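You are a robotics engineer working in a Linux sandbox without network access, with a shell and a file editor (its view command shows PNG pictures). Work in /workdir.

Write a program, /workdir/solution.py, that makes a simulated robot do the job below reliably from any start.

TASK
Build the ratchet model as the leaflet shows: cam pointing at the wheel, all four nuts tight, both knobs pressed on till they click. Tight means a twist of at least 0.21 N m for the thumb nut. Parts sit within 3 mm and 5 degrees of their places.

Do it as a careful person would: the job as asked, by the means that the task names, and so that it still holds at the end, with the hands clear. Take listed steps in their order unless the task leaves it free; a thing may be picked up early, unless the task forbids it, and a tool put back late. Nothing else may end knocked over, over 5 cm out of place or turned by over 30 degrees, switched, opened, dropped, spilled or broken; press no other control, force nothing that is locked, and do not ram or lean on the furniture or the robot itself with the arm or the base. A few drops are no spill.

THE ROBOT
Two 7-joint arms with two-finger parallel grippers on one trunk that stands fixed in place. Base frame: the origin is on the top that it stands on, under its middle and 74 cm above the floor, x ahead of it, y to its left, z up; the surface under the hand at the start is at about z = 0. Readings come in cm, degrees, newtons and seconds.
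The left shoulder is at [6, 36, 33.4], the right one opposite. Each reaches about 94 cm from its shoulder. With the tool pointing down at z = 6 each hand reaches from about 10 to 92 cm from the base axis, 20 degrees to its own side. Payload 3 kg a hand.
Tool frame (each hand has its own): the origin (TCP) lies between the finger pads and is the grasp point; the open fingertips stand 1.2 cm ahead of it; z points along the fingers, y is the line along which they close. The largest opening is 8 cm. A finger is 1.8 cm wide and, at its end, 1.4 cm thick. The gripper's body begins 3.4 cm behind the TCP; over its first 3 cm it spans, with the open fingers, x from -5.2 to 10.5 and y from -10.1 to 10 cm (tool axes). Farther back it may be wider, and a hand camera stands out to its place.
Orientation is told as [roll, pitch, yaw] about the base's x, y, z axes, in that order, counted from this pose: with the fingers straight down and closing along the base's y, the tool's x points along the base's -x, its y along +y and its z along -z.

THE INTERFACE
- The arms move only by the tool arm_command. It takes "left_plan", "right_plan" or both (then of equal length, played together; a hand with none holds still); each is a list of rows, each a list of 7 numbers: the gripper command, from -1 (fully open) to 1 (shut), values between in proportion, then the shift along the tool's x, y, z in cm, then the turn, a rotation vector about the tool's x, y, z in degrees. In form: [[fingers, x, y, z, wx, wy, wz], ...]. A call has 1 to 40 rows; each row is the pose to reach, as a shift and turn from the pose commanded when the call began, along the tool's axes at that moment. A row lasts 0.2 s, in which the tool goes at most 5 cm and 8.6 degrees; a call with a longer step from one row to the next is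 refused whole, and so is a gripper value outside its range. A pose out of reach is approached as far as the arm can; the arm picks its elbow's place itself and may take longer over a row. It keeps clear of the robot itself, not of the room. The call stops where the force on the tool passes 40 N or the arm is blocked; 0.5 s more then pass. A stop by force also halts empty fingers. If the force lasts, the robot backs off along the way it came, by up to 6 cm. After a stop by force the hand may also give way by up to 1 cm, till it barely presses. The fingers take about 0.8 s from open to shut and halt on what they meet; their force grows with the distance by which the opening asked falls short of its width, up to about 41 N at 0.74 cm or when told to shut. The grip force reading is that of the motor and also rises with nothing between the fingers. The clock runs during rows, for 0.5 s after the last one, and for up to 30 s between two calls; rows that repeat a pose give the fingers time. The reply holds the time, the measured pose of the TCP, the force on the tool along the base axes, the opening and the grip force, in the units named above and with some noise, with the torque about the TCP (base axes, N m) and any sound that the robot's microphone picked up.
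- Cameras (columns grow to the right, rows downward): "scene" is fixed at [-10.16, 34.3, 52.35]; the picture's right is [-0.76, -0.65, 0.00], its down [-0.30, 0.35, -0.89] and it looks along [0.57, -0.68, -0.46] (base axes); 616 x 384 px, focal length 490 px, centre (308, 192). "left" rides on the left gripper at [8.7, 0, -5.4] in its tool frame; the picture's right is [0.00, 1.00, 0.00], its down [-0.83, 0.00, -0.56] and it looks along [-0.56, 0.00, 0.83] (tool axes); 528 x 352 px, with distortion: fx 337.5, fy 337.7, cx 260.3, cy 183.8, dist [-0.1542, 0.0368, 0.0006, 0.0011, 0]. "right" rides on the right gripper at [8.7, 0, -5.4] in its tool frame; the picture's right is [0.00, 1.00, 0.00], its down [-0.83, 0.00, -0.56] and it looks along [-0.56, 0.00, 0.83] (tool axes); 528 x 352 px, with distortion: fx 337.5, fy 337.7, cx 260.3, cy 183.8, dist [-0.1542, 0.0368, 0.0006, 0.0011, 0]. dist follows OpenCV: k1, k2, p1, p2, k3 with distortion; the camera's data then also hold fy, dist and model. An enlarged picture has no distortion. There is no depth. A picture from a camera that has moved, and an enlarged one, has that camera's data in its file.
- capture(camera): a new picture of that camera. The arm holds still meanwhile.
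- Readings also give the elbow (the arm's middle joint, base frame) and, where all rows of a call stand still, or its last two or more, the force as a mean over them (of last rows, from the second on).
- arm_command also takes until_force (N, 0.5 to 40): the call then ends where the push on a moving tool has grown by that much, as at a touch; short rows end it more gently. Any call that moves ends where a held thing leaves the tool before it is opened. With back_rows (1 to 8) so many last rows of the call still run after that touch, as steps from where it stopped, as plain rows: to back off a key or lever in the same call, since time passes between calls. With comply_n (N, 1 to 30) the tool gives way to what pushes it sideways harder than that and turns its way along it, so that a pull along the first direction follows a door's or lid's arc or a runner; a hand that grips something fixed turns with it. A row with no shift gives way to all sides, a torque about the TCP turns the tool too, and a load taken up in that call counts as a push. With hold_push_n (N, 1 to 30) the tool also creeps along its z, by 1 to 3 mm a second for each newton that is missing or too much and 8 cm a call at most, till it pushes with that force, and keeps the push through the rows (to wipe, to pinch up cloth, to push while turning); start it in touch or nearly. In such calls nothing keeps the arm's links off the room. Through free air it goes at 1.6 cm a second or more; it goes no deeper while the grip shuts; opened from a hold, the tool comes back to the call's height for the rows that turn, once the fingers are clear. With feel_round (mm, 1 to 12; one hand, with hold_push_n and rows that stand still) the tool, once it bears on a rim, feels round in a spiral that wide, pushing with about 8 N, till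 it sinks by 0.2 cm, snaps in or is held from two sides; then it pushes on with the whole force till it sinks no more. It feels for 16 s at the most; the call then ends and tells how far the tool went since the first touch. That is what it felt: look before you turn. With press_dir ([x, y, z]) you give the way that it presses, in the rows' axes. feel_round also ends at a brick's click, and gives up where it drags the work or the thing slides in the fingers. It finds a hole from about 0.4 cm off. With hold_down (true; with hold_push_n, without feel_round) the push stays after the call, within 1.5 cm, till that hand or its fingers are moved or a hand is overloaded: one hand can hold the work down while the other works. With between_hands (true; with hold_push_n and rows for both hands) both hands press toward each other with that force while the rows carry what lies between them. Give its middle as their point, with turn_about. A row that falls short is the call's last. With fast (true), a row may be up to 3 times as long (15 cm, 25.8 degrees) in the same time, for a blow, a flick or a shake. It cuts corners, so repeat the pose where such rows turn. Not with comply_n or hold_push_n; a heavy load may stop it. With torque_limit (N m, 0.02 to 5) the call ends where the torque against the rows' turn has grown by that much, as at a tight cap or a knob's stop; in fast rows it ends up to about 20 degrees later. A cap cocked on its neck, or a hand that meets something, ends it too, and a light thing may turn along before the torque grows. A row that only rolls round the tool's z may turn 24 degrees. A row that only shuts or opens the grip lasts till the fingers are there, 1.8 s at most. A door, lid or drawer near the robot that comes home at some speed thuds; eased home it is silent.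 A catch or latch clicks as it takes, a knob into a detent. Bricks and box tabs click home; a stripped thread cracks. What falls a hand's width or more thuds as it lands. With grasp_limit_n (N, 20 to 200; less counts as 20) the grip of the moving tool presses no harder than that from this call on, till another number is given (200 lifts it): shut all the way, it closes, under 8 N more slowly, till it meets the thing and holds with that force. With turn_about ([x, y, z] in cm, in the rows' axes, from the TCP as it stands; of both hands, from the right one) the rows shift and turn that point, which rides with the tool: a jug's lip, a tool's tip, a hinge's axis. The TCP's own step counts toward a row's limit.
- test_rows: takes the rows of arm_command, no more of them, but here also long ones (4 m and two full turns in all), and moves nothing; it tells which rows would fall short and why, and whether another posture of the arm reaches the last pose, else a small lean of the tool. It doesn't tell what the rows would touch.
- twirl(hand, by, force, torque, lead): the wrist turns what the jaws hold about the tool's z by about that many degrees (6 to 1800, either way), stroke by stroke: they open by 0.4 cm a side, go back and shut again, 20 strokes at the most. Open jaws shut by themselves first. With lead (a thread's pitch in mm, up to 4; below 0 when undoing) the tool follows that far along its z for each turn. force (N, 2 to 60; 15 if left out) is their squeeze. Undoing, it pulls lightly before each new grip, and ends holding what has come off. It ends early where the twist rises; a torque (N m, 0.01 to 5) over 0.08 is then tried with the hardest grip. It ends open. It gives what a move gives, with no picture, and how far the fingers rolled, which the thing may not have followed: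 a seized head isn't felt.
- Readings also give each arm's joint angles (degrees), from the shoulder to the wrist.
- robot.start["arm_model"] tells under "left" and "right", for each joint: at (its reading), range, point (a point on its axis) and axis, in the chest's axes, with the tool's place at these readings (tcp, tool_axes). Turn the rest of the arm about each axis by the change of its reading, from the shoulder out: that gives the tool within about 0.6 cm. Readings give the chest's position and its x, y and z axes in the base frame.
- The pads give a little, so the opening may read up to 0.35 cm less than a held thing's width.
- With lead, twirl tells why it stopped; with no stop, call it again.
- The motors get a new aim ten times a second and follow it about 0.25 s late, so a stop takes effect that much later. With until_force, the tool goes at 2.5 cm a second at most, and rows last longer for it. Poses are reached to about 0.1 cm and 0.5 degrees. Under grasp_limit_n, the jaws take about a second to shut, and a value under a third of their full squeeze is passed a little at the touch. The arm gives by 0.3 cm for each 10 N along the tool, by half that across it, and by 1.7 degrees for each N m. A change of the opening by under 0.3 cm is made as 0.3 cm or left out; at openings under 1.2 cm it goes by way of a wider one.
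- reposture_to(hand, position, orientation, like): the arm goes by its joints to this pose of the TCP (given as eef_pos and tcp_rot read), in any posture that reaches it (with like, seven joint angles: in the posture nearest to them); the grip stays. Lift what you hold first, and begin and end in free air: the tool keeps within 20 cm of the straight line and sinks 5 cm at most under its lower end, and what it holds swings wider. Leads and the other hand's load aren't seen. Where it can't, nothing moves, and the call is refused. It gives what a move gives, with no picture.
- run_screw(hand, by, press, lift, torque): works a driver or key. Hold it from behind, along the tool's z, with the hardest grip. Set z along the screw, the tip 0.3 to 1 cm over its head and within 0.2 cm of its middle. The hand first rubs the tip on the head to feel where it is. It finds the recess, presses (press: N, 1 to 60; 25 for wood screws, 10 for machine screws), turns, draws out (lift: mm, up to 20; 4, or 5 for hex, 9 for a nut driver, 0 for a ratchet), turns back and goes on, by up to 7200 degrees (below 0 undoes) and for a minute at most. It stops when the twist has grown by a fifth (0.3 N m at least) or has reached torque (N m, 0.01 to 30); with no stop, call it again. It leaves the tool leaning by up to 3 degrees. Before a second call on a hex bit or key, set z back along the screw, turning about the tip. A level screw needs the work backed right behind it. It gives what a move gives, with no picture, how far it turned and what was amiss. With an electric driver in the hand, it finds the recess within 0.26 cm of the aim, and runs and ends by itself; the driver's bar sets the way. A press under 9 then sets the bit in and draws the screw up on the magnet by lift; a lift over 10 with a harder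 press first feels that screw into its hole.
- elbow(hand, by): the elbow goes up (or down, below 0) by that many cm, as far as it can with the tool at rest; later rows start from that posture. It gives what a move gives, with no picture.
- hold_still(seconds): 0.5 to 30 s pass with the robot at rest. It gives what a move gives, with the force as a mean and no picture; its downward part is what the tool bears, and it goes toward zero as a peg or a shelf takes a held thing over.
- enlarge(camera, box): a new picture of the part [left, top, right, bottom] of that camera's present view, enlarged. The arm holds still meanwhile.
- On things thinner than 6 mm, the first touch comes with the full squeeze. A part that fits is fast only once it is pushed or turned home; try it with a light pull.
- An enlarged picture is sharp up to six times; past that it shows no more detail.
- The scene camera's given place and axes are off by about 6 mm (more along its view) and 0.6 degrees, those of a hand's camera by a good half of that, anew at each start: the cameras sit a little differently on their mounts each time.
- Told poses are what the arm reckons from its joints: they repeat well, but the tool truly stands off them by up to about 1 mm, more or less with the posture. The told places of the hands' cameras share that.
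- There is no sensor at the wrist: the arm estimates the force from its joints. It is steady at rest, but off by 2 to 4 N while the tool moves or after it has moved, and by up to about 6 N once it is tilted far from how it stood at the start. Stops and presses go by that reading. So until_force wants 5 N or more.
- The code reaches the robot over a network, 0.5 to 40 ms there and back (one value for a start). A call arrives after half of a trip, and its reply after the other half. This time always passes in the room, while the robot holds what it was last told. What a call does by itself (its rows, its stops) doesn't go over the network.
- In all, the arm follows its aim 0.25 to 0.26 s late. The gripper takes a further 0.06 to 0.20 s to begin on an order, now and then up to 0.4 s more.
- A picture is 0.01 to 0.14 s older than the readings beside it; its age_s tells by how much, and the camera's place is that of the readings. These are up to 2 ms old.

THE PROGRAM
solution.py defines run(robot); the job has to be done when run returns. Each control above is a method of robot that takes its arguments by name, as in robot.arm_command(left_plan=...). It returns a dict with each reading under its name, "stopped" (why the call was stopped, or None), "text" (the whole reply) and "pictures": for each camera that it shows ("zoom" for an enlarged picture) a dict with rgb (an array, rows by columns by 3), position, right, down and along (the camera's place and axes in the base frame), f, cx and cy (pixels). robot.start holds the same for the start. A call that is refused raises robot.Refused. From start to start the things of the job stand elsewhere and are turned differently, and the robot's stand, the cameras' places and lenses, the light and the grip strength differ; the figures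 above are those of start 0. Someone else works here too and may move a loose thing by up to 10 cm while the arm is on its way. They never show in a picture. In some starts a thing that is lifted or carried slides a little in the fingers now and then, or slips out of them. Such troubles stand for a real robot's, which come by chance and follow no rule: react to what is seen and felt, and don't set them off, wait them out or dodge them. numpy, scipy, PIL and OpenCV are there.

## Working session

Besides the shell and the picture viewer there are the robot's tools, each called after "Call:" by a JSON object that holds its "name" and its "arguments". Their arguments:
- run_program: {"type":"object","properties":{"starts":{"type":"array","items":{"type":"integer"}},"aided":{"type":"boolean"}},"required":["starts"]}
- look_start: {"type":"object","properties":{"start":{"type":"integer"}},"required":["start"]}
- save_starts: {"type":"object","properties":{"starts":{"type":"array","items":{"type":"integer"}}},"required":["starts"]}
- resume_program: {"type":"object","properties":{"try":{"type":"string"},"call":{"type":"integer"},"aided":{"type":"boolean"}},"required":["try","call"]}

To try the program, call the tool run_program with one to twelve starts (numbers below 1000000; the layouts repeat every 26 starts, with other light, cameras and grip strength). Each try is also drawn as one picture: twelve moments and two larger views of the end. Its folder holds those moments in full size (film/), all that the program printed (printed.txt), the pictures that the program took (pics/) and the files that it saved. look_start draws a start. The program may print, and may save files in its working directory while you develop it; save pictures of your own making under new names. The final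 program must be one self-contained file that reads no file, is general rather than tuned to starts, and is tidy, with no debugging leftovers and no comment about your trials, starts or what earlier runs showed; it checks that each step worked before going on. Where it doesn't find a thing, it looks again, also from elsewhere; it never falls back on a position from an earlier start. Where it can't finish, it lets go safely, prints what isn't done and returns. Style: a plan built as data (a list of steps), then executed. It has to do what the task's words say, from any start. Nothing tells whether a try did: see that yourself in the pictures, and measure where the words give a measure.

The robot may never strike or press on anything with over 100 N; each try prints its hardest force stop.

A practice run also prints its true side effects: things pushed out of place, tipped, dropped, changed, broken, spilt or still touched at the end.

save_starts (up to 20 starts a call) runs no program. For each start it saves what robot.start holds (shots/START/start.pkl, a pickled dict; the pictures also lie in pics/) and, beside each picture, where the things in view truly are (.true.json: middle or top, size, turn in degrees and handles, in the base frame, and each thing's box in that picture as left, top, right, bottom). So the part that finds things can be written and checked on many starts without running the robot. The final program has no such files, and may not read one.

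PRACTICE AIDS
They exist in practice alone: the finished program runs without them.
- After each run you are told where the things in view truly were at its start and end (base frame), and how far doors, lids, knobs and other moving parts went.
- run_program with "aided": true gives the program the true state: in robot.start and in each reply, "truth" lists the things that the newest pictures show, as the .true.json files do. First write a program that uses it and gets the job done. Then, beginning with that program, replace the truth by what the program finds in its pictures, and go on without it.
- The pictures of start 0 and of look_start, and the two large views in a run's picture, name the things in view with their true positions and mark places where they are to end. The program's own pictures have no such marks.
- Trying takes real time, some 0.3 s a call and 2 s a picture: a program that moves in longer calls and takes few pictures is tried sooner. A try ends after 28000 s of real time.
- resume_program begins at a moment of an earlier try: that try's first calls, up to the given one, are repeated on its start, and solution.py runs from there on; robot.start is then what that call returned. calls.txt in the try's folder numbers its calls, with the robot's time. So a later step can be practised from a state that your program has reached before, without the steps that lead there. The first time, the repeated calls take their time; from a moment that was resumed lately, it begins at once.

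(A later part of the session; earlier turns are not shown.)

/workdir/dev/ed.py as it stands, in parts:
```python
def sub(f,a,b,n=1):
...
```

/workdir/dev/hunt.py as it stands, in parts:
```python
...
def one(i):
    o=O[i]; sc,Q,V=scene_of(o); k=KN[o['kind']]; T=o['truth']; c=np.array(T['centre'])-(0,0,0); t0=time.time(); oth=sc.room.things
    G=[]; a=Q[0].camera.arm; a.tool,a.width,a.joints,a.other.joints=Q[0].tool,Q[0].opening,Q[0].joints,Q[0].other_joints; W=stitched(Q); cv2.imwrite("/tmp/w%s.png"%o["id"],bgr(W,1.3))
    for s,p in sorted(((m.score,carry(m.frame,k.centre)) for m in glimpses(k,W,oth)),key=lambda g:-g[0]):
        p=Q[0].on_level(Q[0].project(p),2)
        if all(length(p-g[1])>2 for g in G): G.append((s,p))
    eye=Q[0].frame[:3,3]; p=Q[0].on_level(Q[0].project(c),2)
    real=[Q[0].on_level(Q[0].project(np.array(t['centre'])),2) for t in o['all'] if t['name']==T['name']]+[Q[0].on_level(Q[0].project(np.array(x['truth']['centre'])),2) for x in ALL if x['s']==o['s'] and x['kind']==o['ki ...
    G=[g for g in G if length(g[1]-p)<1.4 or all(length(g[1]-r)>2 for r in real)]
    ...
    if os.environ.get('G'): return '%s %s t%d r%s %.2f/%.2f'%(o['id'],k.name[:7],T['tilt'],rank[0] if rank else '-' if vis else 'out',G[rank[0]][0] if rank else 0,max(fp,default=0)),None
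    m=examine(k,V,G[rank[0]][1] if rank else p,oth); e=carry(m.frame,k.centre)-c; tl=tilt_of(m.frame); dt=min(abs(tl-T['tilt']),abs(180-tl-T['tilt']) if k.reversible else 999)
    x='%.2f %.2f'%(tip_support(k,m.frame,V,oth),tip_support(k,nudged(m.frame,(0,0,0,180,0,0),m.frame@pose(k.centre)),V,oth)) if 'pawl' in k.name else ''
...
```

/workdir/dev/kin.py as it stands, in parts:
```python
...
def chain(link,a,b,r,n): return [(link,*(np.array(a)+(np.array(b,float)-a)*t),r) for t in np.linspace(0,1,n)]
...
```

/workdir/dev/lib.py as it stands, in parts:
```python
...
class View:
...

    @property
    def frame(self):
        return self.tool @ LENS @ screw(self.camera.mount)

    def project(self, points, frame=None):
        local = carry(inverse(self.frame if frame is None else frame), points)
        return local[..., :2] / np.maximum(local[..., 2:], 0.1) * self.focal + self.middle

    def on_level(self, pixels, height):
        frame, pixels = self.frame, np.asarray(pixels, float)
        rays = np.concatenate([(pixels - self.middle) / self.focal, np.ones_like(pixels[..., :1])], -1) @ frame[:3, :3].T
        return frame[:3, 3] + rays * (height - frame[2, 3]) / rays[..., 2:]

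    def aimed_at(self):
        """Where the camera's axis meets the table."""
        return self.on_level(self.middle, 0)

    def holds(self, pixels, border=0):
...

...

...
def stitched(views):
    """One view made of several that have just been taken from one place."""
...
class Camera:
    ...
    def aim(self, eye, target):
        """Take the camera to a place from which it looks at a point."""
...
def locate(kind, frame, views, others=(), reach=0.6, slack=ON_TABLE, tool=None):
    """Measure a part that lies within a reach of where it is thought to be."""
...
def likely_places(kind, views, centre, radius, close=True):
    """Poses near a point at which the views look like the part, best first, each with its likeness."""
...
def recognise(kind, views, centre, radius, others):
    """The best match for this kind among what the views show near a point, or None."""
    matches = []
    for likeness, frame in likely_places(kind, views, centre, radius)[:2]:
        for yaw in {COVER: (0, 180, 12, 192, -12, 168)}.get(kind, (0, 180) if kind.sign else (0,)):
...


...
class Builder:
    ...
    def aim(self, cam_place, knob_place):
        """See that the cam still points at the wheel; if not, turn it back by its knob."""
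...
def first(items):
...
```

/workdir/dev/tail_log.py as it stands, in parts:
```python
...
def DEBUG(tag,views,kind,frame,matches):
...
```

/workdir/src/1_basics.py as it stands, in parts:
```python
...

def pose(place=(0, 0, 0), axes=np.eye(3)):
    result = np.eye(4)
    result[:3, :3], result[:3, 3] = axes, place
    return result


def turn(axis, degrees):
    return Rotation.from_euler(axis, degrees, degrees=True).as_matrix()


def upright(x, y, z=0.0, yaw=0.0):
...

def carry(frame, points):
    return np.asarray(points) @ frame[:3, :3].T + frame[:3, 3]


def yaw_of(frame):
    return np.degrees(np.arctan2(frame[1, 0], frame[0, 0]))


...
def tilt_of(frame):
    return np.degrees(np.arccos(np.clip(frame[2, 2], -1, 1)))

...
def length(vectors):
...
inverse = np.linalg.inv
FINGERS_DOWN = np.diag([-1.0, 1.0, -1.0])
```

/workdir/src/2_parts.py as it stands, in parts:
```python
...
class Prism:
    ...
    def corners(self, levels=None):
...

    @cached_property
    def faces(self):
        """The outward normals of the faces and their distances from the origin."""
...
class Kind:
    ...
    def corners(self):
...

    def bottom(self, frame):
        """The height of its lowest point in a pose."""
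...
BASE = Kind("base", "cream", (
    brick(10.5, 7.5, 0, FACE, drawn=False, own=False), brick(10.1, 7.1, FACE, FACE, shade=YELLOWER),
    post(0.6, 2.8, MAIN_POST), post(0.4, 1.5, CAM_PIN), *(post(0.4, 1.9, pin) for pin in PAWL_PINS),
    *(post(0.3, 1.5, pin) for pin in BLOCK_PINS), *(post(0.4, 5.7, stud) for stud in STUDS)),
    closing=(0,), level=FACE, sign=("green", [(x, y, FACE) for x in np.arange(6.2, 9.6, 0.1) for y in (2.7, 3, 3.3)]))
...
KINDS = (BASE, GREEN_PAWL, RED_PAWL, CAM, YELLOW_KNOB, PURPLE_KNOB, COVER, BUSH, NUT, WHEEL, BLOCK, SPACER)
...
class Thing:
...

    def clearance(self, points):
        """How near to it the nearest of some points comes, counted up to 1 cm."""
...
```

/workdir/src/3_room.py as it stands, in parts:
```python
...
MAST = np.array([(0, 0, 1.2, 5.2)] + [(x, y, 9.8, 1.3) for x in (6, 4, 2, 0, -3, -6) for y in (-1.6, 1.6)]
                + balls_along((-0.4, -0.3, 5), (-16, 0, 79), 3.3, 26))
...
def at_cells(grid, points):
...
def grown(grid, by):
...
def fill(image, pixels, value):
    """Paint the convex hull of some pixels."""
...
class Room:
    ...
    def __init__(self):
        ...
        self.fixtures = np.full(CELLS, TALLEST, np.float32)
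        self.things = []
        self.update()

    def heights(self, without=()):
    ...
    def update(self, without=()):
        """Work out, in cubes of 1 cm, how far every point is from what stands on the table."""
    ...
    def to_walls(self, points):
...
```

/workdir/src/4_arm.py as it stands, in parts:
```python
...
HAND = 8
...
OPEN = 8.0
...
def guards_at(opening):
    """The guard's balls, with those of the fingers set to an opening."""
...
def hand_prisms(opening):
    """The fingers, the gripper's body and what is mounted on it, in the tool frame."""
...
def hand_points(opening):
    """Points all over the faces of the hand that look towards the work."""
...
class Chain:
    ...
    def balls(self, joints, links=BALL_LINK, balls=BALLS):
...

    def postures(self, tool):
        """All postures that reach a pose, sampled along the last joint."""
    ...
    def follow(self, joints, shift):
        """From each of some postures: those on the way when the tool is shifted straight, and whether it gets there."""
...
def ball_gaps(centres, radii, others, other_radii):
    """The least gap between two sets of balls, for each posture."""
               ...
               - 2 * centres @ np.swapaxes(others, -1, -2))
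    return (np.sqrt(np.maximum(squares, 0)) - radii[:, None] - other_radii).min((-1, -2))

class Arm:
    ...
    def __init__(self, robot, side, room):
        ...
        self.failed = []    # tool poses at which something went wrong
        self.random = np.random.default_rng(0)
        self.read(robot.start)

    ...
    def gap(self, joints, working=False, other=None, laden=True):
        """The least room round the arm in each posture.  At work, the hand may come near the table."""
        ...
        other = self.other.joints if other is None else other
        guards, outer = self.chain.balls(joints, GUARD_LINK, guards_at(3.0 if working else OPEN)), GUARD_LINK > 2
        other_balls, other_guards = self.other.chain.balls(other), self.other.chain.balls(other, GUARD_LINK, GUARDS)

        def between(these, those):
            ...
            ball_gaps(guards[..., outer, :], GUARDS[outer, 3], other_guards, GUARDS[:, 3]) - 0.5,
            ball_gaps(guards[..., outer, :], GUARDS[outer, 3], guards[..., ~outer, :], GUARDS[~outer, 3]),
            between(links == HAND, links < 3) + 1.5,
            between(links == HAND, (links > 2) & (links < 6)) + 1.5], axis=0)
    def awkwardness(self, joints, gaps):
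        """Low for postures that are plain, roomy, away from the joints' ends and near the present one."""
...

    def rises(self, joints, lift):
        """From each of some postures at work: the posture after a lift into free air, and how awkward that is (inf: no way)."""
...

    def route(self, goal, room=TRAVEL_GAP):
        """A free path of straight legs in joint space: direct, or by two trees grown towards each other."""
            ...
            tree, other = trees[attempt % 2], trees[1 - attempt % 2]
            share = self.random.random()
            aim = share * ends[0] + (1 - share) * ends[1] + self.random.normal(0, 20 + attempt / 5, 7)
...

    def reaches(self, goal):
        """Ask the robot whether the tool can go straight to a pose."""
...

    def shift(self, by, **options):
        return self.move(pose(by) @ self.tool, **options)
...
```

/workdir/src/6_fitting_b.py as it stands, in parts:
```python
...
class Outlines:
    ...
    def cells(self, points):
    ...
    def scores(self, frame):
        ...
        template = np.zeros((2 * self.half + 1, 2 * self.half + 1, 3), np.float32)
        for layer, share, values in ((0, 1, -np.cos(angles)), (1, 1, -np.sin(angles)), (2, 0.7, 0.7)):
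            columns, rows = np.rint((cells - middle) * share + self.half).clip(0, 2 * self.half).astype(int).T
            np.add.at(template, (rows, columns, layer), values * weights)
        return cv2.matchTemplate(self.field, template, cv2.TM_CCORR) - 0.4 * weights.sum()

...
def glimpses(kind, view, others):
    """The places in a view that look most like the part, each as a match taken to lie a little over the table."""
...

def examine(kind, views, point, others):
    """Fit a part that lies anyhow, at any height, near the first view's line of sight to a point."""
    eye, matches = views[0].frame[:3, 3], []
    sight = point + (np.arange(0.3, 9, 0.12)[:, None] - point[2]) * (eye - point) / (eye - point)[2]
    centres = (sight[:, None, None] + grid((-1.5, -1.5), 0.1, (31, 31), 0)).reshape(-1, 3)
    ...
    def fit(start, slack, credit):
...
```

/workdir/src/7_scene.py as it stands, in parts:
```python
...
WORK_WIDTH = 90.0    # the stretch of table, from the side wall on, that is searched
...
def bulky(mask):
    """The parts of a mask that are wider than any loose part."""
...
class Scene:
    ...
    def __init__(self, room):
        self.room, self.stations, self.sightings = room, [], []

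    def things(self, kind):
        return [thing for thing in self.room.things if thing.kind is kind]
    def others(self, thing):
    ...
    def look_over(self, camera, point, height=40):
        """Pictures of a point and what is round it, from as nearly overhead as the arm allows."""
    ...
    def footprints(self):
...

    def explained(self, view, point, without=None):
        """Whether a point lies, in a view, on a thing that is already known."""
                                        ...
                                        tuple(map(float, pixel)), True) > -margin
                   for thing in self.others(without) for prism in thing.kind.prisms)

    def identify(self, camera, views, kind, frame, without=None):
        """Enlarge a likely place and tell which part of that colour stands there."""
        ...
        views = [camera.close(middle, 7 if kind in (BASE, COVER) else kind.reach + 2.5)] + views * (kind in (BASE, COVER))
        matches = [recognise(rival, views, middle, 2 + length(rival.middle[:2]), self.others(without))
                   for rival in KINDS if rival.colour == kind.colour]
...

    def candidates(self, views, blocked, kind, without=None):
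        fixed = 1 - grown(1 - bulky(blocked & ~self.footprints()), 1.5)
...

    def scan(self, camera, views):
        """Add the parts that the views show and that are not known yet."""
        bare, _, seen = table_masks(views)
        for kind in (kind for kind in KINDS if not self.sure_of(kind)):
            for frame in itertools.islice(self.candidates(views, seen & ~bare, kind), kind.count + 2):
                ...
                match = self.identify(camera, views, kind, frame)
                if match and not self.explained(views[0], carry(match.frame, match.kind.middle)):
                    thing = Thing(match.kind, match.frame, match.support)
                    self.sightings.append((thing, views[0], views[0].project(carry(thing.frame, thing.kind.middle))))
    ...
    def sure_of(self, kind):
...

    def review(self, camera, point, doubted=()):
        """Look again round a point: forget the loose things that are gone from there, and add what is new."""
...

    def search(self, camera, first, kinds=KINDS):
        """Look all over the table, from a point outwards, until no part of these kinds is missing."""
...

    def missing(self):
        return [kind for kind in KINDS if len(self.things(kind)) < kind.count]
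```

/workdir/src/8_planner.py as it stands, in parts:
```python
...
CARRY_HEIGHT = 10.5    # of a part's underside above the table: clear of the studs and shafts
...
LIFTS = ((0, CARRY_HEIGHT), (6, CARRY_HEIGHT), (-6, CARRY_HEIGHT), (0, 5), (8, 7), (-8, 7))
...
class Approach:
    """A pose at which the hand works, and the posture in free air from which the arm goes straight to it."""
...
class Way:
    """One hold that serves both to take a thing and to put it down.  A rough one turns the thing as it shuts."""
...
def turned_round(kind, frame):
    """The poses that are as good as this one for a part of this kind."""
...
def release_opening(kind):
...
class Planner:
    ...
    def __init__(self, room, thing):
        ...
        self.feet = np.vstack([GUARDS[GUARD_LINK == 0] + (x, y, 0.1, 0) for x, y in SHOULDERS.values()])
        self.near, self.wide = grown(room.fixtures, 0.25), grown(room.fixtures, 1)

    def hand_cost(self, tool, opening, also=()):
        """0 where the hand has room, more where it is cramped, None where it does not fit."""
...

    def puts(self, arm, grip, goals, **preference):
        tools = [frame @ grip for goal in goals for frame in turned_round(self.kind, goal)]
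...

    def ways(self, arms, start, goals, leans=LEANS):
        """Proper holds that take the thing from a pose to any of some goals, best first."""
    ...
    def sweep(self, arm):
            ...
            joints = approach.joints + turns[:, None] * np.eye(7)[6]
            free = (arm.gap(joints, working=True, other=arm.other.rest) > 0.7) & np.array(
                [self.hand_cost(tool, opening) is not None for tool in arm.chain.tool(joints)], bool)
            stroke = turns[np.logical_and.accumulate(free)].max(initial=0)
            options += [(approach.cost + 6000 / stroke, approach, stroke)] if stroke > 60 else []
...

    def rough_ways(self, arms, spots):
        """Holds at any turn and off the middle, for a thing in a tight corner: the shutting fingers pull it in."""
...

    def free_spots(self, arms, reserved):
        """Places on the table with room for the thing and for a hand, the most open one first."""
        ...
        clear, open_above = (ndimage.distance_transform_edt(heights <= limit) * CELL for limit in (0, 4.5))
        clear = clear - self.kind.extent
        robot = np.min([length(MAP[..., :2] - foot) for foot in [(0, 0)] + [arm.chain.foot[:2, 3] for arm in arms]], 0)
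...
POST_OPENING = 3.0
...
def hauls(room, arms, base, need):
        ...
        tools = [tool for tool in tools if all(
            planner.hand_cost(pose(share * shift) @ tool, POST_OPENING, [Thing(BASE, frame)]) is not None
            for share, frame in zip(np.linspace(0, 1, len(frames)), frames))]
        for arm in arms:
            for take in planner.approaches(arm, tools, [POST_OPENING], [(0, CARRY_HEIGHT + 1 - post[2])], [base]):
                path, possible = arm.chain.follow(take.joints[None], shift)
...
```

View /workdir/v/a.png

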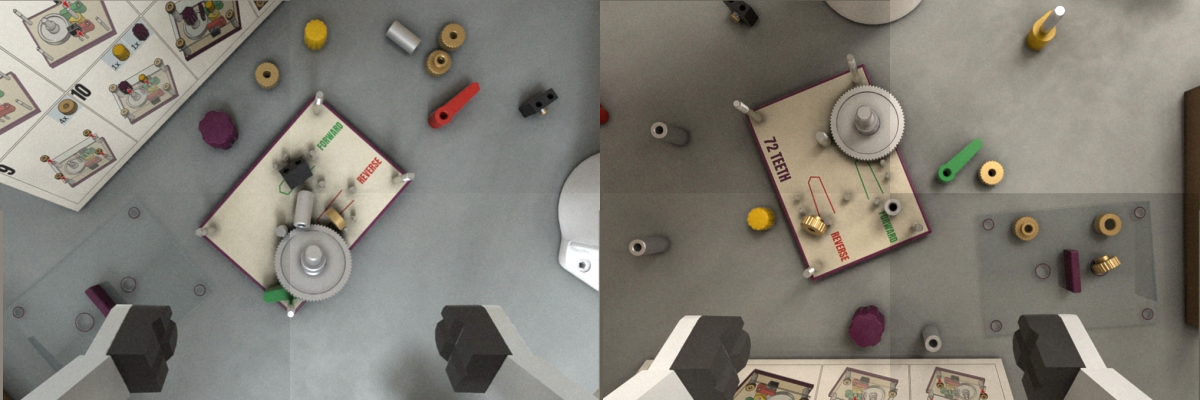

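```bash
cd /workdir/dev; export OMP_NUM_THREADS=1 OPENBLAS_NUM_THREADS=1; cat > /tmp/e.py <<'E'
from ed import *
# ---- basics
between('src/1_basics.py','def pose(','def turn(','''def pose(place=(0, 0, 0), axes=np.eye(3)):
    """A pose, or a stack of them, from places and axes."""
    result = np.zeros(np.broadcast_shapes(np.shape(place)[:-1], np.shape(axes)[:-2]) + (4, 4))
    result[..., :3, :3], result[..., :3, 3], result[..., 3, 3] = axes, place, 1
    return result


''')
between('src/1_basics.py','def carry(','def yaw_of','''def carry(frame, points):
    """Points given in a frame, or in each of a stack of frames, as seen from outside."""
    return np.asarray(points) @ np.swapaxes(frame[..., :3, :3], -1, -2) + (frame[:3, 3] if frame.ndim == 2 else frame[:, None, :3, 3])


''')
sub('src/1_basics.py','np.clip(frame[2, 2], -1, 1)','np.clip(frame[..., 2, 2], -1, 1)')
# ---- parts
between('src/2_parts.py','    def clearance(',None,'''    @property
    def centre(self):
        return carry(self.frame, self.kind.centre)

    @property
    def toppled(self):
        return tilt_of(self.frame) > 6

    def clearance(self, points):
        """How far each of some points is from it, counted up to 1 cm."""
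        local = carry(inverse(self.frame), points)
        near = (length(local[..., :2]) < self.kind.extent + 1) & (np.abs(local[..., 2] - self.kind.height / 2) < self.kind.height / 2 + 1)
        gaps = np.ones(near.shape)
        for normals, limits in (prism.faces for prism in self.kind.prisms if prism.high > prism.low and near.any()):
            gaps[near] = np.minimum(gaps[near], (local[near] @ normals.T - limits).max(1))
        return gaps
''')
between('src/2_parts.py','    def bottom(','    @cached_property\n    def rests','')
# ---- arm
between('src/4_arm.py','    def reaches(','    def shift(','')
between('src/4_arm.py','    def rises(','    def route(','''    def roomy(self, joints):
        """Which of some postures leave room to work."""
        fits = self.chain.guard_gap(joints, 3.0) > 0.3
        fits[fits] = self.gap(joints[fits], working=True, other=self.other.rest) > 0.3
        return fits

    def rises(self, joints, lift):
        """From each of some postures at work: the posture after a lift into free air, and how awkward that is (inf: no way)."""
        lift = np.broadcast_to(lift, (len(joints), 3))
        path, possible = self.chain.follow(joints, lift)
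        hovers, costs = path[-1], np.full(len(joints), np.inf)
        possible[possible] = self.gap(hovers[possible], other=self.other.rest, laden=False) > 0.3
        if possible.any():
            gaps = self.gap(np.vstack([path[:-2:2], path[-1:]])[:, possible], working=True, other=self.other.rest).min(0)
            swing = np.abs(hovers - joints).max(1) / length(lift)
            costs[possible] = np.where(gaps > 0.25, self.awkwardness(joints[possible], gaps) + swing[possible], np.inf)
        return hovers, costs

''')
sub('src/4_arm.py','''    def postures(self, tool):''','''    def guard_gap(self, joints, opening):
        """How far each posture is from one that the robot refuses because the arm would meet its own shoulder."""
        centres, outer = self.balls(joints, GUARD_LINK, guards_at(opening)), GUARD_LINK > 2
        return ball_gaps(centres[..., outer, :], GUARDS[outer, 3], centres[..., ~outer, :], GUARDS[~outer, 3])

    def postures(self, tool):''')
sub('src/4_arm.py','''        guards, outer = self.chain.balls(joints, GUARD_LINK, guards_at(3.0 if working else OPEN)), GUARD_LINK > 2
''','''        guards, outer = self.chain.balls(joints, GUARD_LINK, GUARDS), GUARD_LINK > 2
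''')
sub('src/4_arm.py','''            ball_gaps(guards[..., outer, :], GUARDS[outer, 3], guards[..., ~outer, :], GUARDS[~outer, 3]),
''','''            self.chain.guard_gap(joints, 3.0 if working else OPEN),
''')
sub('src/4_arm.py',"- radii[:, None] - other_radii).min((-1, -2))","- radii[:, None] - other_radii).min((-1, -2), initial=99)")
# ---- fitting: colour over the part's own faces
between('src/6_fitting_b.py',"        for layer, share, values in","        return cv2.matchTemplate",'''        columns, rows = np.rint(cells - middle + self.half).clip(0, 2 * self.half).astype(int).T
        np.add.at(template[..., :2], (rows, columns), -np.c_[np.cos(angles), np.sin(angles)] * weights[:, None])
        faces = np.zeros(template.shape[:2], np.float32)
        for prism in (prism for prism in self.kind.prisms if prism.own):
            fill(faces, self.cells(carry(frame, prism.corners())) - middle + self.half, 1)
        template[..., 2] = faces * 0.7 * weights.sum() / max(faces.sum(), 1)
''')
# ---- planner
between('src/8_planner.py','    def hand_cost(','    def puts(','''    def hand_costs(self, tools, opening, also=()):
        """For each tool pose: 0 where the hand has room, more where it is cramped, inf where it does not fit."""
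        tools, hand = np.reshape(tools, (-1, 4, 4)), guards_at(opening)[GUARD_LINK == HAND]
        shoulder = ball_gaps(carry(tools, hand[:, :3]), hand[:, 3], self.feet[:, :3], self.feet[:, 3]) - 0.1
        costs, free = np.full(len(tools), np.inf), np.flatnonzero(shoulder > 0.15)
        for some in (free[start:start + 300] for start in range(0, len(free), 300)):
            points = carry(tools[some], hand_points(opening))
            walls = self.room.to_walls(points).min(1)
            if length(tools[some, :2, 3]).min() < 25:
                walls = np.minimum(walls, 0.5 + ball_gaps(points, np.zeros(points.shape[1]), MAST[:22, :3], MAST[:22, 3]))
            near, wide = ((points[..., 2] - at_cells(heights, points)).min(1) for heights in (self.near, self.wide))
            gaps = np.where((walls < 0.6) | (near < 0.15), 0, shoulder[some].clip(None, 1))
            for thing in (*self.others, *also):
                close = (gaps > 0.15) & (length(tools[some, :2, 3] - thing.frame[:2, 3]) < thing.kind.extent + 16)
                gaps[close] = np.minimum(gaps[close], thing.clearance(points[close]).min(1))
            costs[some] = np.where(gaps > 0.15, 10.0 * (walls < 1.6) + 10.0 * (wide < 0.15) + 20 * (1 - gaps), np.inf)
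        return costs

    def approaches(self, arm, tools, openings, lifts, also=(), extra_costs=0):
        """Ways to reach any of some tool poses from above, the cheap ones first."""
        tools = np.array(tools)
        fits = np.array([self.hand_costs(tools, opening, also) + 4 * rank for rank, opening in enumerate(openings)]) + extra_costs
        for failed in arm.failed:
            unlike = np.abs((tools - failed) * (2, 2, 2, 0.3)).max((1, 2))
            fits += np.where(unlike > 0.2, 20 * (1 - unlike).clip(0), np.inf)
        order = np.argsort(fits.min(0))[:np.isfinite(fits.min(0)).sum()]
        for batch in (order[start:start + 24] for start in range(0, min(len(order), 720), 24)):
            postures = [arm.chain.postures(tool) for tool in tools[batch]]
            joints, which = np.vstack(postures), np.repeat(batch, list(map(len, postures)))
            roomy = arm.roomy(joints)
            joints, which = joints[roomy], which[roomy]
            for rank, (across, up) in enumerate(lifts if roomy.any() else ()):
                shifts = across * np.cross(tools[which, :3, 1], (0, 0, 1)) + (0, 0, up)
                hovers, costs = arm.rises(joints, shifts)
                costs = costs + fits.min(0)[which] + 8 * rank
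                bests = (np.where(which == index, costs, np.inf).argmin() for index in set(which[costs < np.inf]))
                for k in sorted(bests, key=lambda k: costs[k]):
                    tool, opening = tools[which[k]], openings[fits[:, which[k]].argmin()]
                    steps = np.outer((0.12, 0.25, 0.45, 0.7, 1), shifts[k])
                    if self.hand_costs(pose(steps) @ tool, opening, also).max() < np.inf and (not across or self.clears(steps)):
                        yield Approach(tool, joints[k], hovers[k], shifts[k], opening, costs[k])

    def clears(self, shifts):
        """Whether the thing, so shifted, stays clear of the others."""
        points = carry(self.thing.frame, self.kind.corners) + shifts[:, None]
        return all(thing.clearance(points).min() > 0.4 for thing in self.others)

''')
between('src/8_planner.py','    def puts(','    def ways(','''    def puts(self, arm, grip, goals, facing=None):
        """Ways to bring the thing to any of some goals; with the camera towards a point, if one is given."""
        tools = np.array([frame @ grip for goal in goals for frame in turned_round(self.kind, goal)])
        costs = 0 if facing is None else (tools[:, :2, 0] * (facing - tools[:, :2, 3])).sum(1)
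        return self.approaches(arm, tools, [release_opening(self.kind)], [(0, CARRY_HEIGHT - goals[0][2, 3])], (), costs)

''')
sub('src/8_planner.py','''            free = (arm.gap(joints, working=True, other=arm.other.rest) > 0.7) & np.array(
                [self.hand_cost(tool, opening) is not None for tool in arm.chain.tool(joints)], bool)
''','''            free = arm.gap(joints, working=True, other=arm.other.rest) > 0.7
            free &= self.hand_costs(arm.chain.tool(joints), opening) < np.inf
''')
between('src/8_planner.py','    def rough_ways(','    def free_spots(','''    def pinches(self, headings, count):
        """Holds picked at random on the thing as it lies: the tool poses, the points pinched, and how poor each hold is."""
        kind, frame, random = self.kind, self.thing.frame, self.random
        leans, heights = random.uniform(-42, 60, count), random.uniform(0.4, kind.height - 0.35, count)
        axes = turn("yz", np.c_[leans, random.choice(headings, count)]) @ FINGERS_DOWN
        anchors = carry(frame, np.c_[random.choice(kind.spine, count), np.zeros(count), heights])
        offsets = random.uniform((-0.6, -3, -0.3), (0.6, 3, 0.85), (count, 3))
        offsets[::2, 1] = 0
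        widths = np.ptp(axes[:, :, 1] @ frame[:3, :3] @ kind.corners.T, axis=1)
        costs = (4 * np.abs(offsets[:, 0]) + (2 + 2 * anchors[:, 2]) * np.abs(offsets[:, 1]) + 8 * (offsets[:, 2] - 0.2).clip(0)
                 + 0.1 * np.abs(leans) + 2 * length(anchors - self.thing.centre) + 2 * (widths - widths.min()))
        return pose(anchors - (axes @ offsets[..., None])[..., 0], axes), anchors, costs

    def rough_ways(self, arms, spots, headings=range(360), swing=0):
        """Holds at any turn and off the middle: the shutting fingers pull the thing in.

        On the way to one of the spots it may be swung about the closing line, towards upright."""
        tools, anchors, costs = self.pinches(headings, 16000)
        swings = self.random.choice((1, -1), len(tools)) * swing * self.random.uniform(0.82, 1, len(tools))
        swung = pose(axes=Rotation.from_rotvec(tools[:, :3, 1] * swings[:, None], degrees=True).as_matrix()) @ pose(-anchors)
        ends, frames = swung @ tools, swung @ self.thing.frame
        ends[:, :3, 3] -= ends[:, :3, 1] * (ends[:, :3, 1] * ends[:, :3, 3]).sum(1)[:, None]
        ends[:, 2, 3] -= carry(frames, self.kind.corners)[..., 2].min(1)
        drops = (0.2 - carry(ends, np.vstack([prism.corners() for prism in hand_prisms(OPEN)]))[..., 2].min(1)).clip(0)
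        ends[:, 2, 3] += drops
        askew = np.abs(tilt_of(frames) - (tilt_of(self.thing.frame) - swing))
        good = np.flatnonzero((drops < 0.8) & (askew < 16))
        good = good[self.hand_costs(tools[good], 2.0) < np.inf]
        tools, ends, costs = tools[good], ends[good], (costs + 15 * drops + 0.7 * askew)[good]
        for arm in arms if len(good) else ():
            for take in itertools.islice(self.approaches(arm, tools, (3.2, 4.5, 6.2, OPEN), LIFTS, [self.thing], costs), 8):
                end = ends[np.abs(tools - take.tool).sum((1, 2)).argmin()]
                opening = max(take.opening, 4.5)
                puts = (put for spot in spots for put in self.approaches(
                    arm, [upright(*spot, yaw) @ end for yaw in range(0, 360, 15)], [opening], LIFTS[:1]))
                yield from (Way(arm, self.thing, take, put, rough=True) for put in itertools.islice(puts, 1))

    def rightings(self, arms):
        """Holds that take a toppled thing to a free spot and turn it towards upright, or at least get it into the open."""
        frame, spots = self.thing.frame, list(self.free_spots(arms))
        tilt = tilt_of(frame)
        if tilt < 35:
            yield from self.ways(arms, frame, [upright(*spot, yaw) for spot in spots[:3] for yaw in range(0, 360, 60)])
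        if tilt < 150:
            heading = np.degrees(np.arctan2(frame[1, 2], frame[0, 2]))
            yield from self.rough_ways(arms, spots, (heading, heading + 180), min(tilt, 90))
        else:
            yield from self.rough_ways(arms, spots, yaw_of(frame) + np.arange(90, 450, 180 if self.kind.closing else 5), 90)
        yield from self.rough_ways(arms, spots)

''')
sub('src/8_planner.py','def free_spots(self, arms, reserved):','def free_spots(self, arms, reserved=False):')
sub('src/8_planner.py','clear = clear - self.kind.extent','clear = clear - max(self.kind.extent, self.kind.height * self.thing.toppled)')
sub('src/8_planner.py',"        self.near, self.wide = grown","        self.random = room.random\n        self.near, self.wide = grown")
sub('src/3_room.py',"        self.things = []\n","        self.things = []\n        self.random = np.random.default_rng(0)\n")
sub('src/4_arm.py',"        self.random = np.random.default_rng(0)\n","")
sub('src/4_arm.py',"self.random.","self.room.random.",0)
sub('src/8_planner.py','''            planner.hand_cost(pose(share * shift) @ tool, POST_OPENING, [Thing(BASE, frame)]) is not None
''','''            planner.hand_costs(pose(share * shift) @ tool, POST_OPENING, [Thing(BASE, frame)]) < np.inf
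''')
sub('src/8_planner.py','        for arm in arms:\n            for take in planner','        for arm in arms if tools else ():\n            for take in planner')
# ---- scene
between('src/7_scene.py','    def search(','    def missing(','''    def lookouts(self, first):
        """Points from over which the whole table is seen, the nearest to a given one first."""
        normal, offset = self.room.walls[0]
        points = [np.array([x, (offset + beside - x * normal[0]) / normal[1]])
                  for x in (16, 34, 52) for beside in np.arange(8, WORK_WIDTH, 17)]
        return sorted(points, key=lambda point: length(point - first[:2]))

    def search(self, camera, first, kinds=KINDS):
        """Look all over the table until no part of these kinds is missing."""
        for point in self.lookouts(first):
            if not set(self.missing()) & set(kinds) - self.fallen:
                break
            with suppress(Trouble):
                self.scan(camera, self.look_over(camera, point))
                self.room.update()

    def hunt(self, camera, kind, first):
        """Look for a missing part that may lie anyhow: round a point, on the base, then all over the table."""
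        leads, tried = [], []
        for point in [first, self.things(BASE)[0].centre] + self.lookouts(first):
            if kind not in self.missing():
                break
            with suppress(Trouble):
                view = stitched(self.look_over(camera, point, height=36))
                leads += [(match.score, view.frame[:3, 3], view.on_level(view.project(carry(match.frame, kind.centre)), 2))
                          for match in glimpses(kind, view, self.room.things) if match.score > 0.6]
            leads = [lead for lead in leads if self.in_area(lead[2]) and at_cells(self.room.fixtures, lead[2]) < 6]
            for _ in range(3):
                leads = [lead for lead in leads if all(length(lead[2] - place) > 1.5 for place in tried)]
                if leads and kind in self.missing():
                    _, eye, place = max(leads, key=lambda lead: lead[0])
                    tried.append(place)
                    self.inspect(camera, kind, eye, place)

    def inspect(self, camera, kind, eye, point):
        """Look from several sides at a point that was seen from a place; note the part if it lies there."""
        views, radius = [], length(kind.corners - kind.centre).max() + 3
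        bearing = np.degrees(np.arctan2(eye[1] - point[1], eye[0] - point[0]))
        for offset, heading in itertools.product(((10, 0, 24), (16, 0, 36)), (0, 120, 240, 60, 180, 300)):
            if len(views) < 3:
                with suppress(Trouble):
                    camera.aim(point + turn("z", bearing + heading) @ offset, point)
                    views.append(camera.close(point, radius))
        if len(views) < 2:
            return
        match = examine(kind, views, eye, point, self.room.things)
        if DEBUG: DEBUG('inspect', views, kind, pose(point), [match])
        thing = Thing(kind, match.frame, 1.0)
        taken = any(other.clearance(thing.centre) < 0.1 for other in self.room.things if other.kind is not BASE)
        if match.support > 0.55 and match.shown > 0.4 and carry(thing.frame, kind.corners)[:, 2].min() > -0.5 and not taken:
            if not thing.toppled:
                height = thing.frame[2, 3]
                thing.frame = upright(*thing.frame[:2, 3], height * (height > 0.25), yaw_of(thing.frame))
            self.room.things.append(thing)
            self.room.update()

    def find(self, camera, kind, point):
        """See to it that all parts of a kind are known; one that is missing is looked for from a point outwards."""
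        if kind not in self.fallen and kind in self.missing():
            self.review(camera, point)
            self.search(camera, point, [kind])
        self.hunt(camera, kind, point)

''')
sub('src/7_scene.py','''        self.room, self.stations, self.sightings = room, [], []
''','''        self.room, self.stations, self.sightings = room, [], []
        self.fallen = set()    # the kinds of which a part has fallen: they cannot be taken to stand upright
''')
between('src/7_scene.py','    def candidates(','    def scan(','''    def in_area(self, point):
        normal, offset = self.room.walls[0]
        return -6 < point[0] < 72 and -1.5 < point[:2] @ normal - offset < WORK_WIDTH

    def candidates(self, views, blocked, kind):
        fixed = 1 - grown(1 - bulky(blocked & ~self.footprints()), 1.5)
        for _, frame in likely_places(kind, views, views[0].aimed_at(), views[0].frame[2, 3], close=False):
            middle = carry(frame, kind.middle)
            if self.in_area(middle) and (kind is BASE or not at_cells(fixed, middle)) and not self.explained(views[0], middle):
                yield frame

''')
sub('src/7_scene.py','def explained(self, view, point, without=None):','def explained(self, view, point):')
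sub('src/7_scene.py','for thing in self.others(without) for prism','for thing in self.room.things for prism')
sub('src/7_scene.py','def identify(self, camera, views, kind, frame, without=None):','def identify(self, camera, views, kind, frame):')
sub('src/7_scene.py','self.others(without))','self.room.things)')
sub('src/7_scene.py','for kind in (kind for kind in KINDS if not self.sure_of(kind)):','for kind in (kind for kind in KINDS if not self.sure_of(kind) and kind not in self.fallen):')
sub('src/7_scene.py','''                if match and not self.explained(views[0], carry(match.frame, match.kind.middle)):
''','''                if match and match.kind not in self.fallen and not self.explained(views[0], carry(match.frame, match.kind.middle)):
''')
between('src/7_scene.py','    def review(','    def lookouts(','''    def review(self, camera, point):
        """Look again round a point: forget the loose things that are gone from there, and add what is new."""
        views = self.look_over(camera, point)
        for thing in [thing for thing in self.room.things if thing.seat is None and thing.kind is not BASE]:
            if length(thing.frame[:2, 3] - point[:2]) < 9:
                close = [camera.close(carry(thing.frame, thing.kind.middle), min(thing.kind.reach + 2, 7))]
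                match = locate(thing.kind, thing.frame, close, self.others(thing))
                if match.support > 0.55:
                    thing.frame = match.frame
                elif match.shown > 0.7:
                    self.room.things.remove(thing)
        self.scan(camera, views)
        self.room.update()

''')
sub('src/6_fitting_b.py','def examine(kind, views, point, others):','def examine(kind, views, eye, point, others):')
sub('src/6_fitting_b.py',"near the first view's line of sight to a point","near the line of sight from a place to a point")
sub('src/6_fitting_b.py',"    eye, matches = views[0].frame[:3, 3], []\n","    matches = []\n")
sub('dev/hunt.py','examine(k,V,G','examine(k,V,Q[0].frame[:3,3],G')
E
PYTHONPATH=. python3 /tmp/e.py; python3 build.py tail_log.py; cat study.py; G=1 python3 hunt.py cam 'spring block' spacer
```

```text
from terms import *
EXTRA={0:[('cover',42.5,-17,-90)],10:[('cover',42.5,13,-90)],6:[('red pawl',18.8,-69.0,82)],11:[('cam',14.9,14.8,-45)],12:[('cam',28.8,5.2,-55)],14:[('spring block',14.3,-47.6,143)],20:[('spring block',24.95,-80.9,-43)]}
def setup(s):
    c=pickle.load(open(f'/workdir/v/map{s}.pkl','rb'))
    r=Obj(); r.start=pickle.load(open(f'/workdir/shots/{s%26}/start.pkl','rb')); r.Refused=RuntimeError
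    B=Builder(r); B.room.things=[Thing(KN[n],f,su) for n,f,su,_ in c['things']]; B.room.walls=c['walls']; B.room.fixtures=c['fixtures']
    for n,x,y,a in EXTRA.get(s,[]):
        if KN[n] in B.scene.missing(): B.room.things.append(Thing(KN[n],upright(x,y,0,a)))
    for a in B.arms: a.joints=a.rest.copy()
    B.room.update(); return B
def tag(w):
    l=180-tilt_of(w.take.tool); l*=np.sign(w.take.tool[2,0]+1e-9)
    return '%s%.0f%s'%(w.arm.side[0],l,'~'*w.rough+'_'*int(w.take.lift[2]<8)+'/'*int(length(w.take.lift[:2])>1))
def study(s):
    B=setup(s); out=[]; t0=time.time()
    def goto(arm,q,what):
        B.room.update([arm.load]); arm.other.joints=arm.other.rest.copy(); t=time.time()
        try: arm.route(q)
        except Trouble: out.append('\n   !path(%s) %s -> %s\n'%(what,say(arm,arm.joints,False),say(arm,q,False)))
        if time.time()-t>4: out.append('slow(%s %.0f)'%(what,time.time()-t))
        arm.joints=q.copy(); B.arm=arm
    def take(w):
        goto(w.arm,w.take.hover,'take '+w.thing.kind.name[:4]); w.arm.load,w.arm.grip=w.thing,inverse(w.thing.frame)@w.take.tool; w.arm.grip=inverse(w.arm.grip)
        goto(w.arm,w.put.hover,'put '+w.thing.kind.name[:4]); w.arm.load=None; w.thing.frame=levelled(w.put.tool@w.arm.grip)
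        if 180-tilt_of(w.take.tool)>25 or w.arm.side=='left' or w.take.lift[2]<8 or length(w.take.lift[:2])>1: out.append('%s:%s'%(w.thing.kind.name[:3],tag(w)))
        B.last=w.thing
    def relay(w): out.append('>'+w.thing.kind.name[:3]+'~'*w.rough); take(w); w.thing.frame[2,3]=0
    def draw(h):
        goto(h.arm,h.take.hover,'haul'); n=round(length(h.shift)); out.append('H%d'%n); B.scene.move_base(drawn_along(B.base.frame,h.post,h.shift/length(h.shift),n)[-1])
    B.take,B.relay,B.draw_base=take,relay,draw; B.scene.search=lambda *a:0
    for i,step in enumerate(PLAN):
        try:
            if step.action is Builder.make_room: B.make_room(*step.arguments)
            if step.action is Builder.put:
                p=step.arguments[0]; B.fetch(p); B.last.seat=raised(p.seat,p.rest); B.scene.move_base(B.base.frame)
            if step.action is Builder.tighten:
                pl=Planner(B.room,B.seated(step.arguments[0])); o=[x for a in B.arms if (x:=pl.sweep(a))]
                if not o or max(x[2] for x in o)<150: out.append('!sweep%s'%[int(x[2]) for x in o])
        except Trouble as e: out.append('!%d %s'%(i,e)); break
    return '%d (%.0fs) '%(s,time.time()-t0)+' '.join(out)
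if __name__=='__main__':
    from multiprocessing import Pool
    for l in Pool(2).imap(study,[int(a) for a in sys.argv[1:]] or range(26)): print(l,flush=True)
13.11 cam t90 r0 1.28/1.12 | 2.9 cam t90 r0 1.29/0.84 | 8.8 cam t90 r1 1.20/1.40 | 1.0 spacer t90 r0 1.15/1.04 | 1.2 spacer t0 r3 0.81/1.05 | 1.7 spacer t90 r0 1.15/1.08 | 12.0 spacer t90 r8 0.85/0.95 | 12.5 spacer t90 r0 1.31/1.16 | 12.8 spacer t64 r1 1.03/1.09 | 12.12 spacer t0 r0 1.23/1.03 | 13.8 spacer t0 r0 1.50/1.08 | 13.10 spacer t90 r0 1.31/1.01 | 13.12 spacer t90 r0 1.27/1.09 | 2.1 spacer t90 r0 1.53/0.98 | 2.3 spacer t90 r3 0.95/1.07 | 2.5 spacer t0 r0 1.50/1.25 | 7.3 spacer t90 r0 1.33/1.05 | 7.5 spacer t90 r1 1.28/1.33 | 7.14 spacer t90 r0 1.44/1.03 | 7.15 spacer t90 r2 1.12/1.30 | 8.3 spacer t90 r0 1.28/1.05 | 8.6 spacer t70 r0 1.19/1.04 | 8.12 spacer t90 r0 1.37/1.19 | 8.13 spacer t90 r0 1.12/0.99 | 9.2 spacer t90 r0 1.41/1.09 | 9.3 spacer t90 r0 1.49/1.19 | 12.10 spring  t90 r0 1.33/0.81 | 2.7 spring  t0 r0 0.75/0.71 | 2.10 spring  t104 r0 1.26/0.73 | 7.1 spring  t0 r0 1.26/0.98 | 7.9 spring  t0 r0 1.33/0.98 | 8.5 spring  t90 r0 1.37/0.64 | 9.1 spring  t90 r0 1.26/0.80
```

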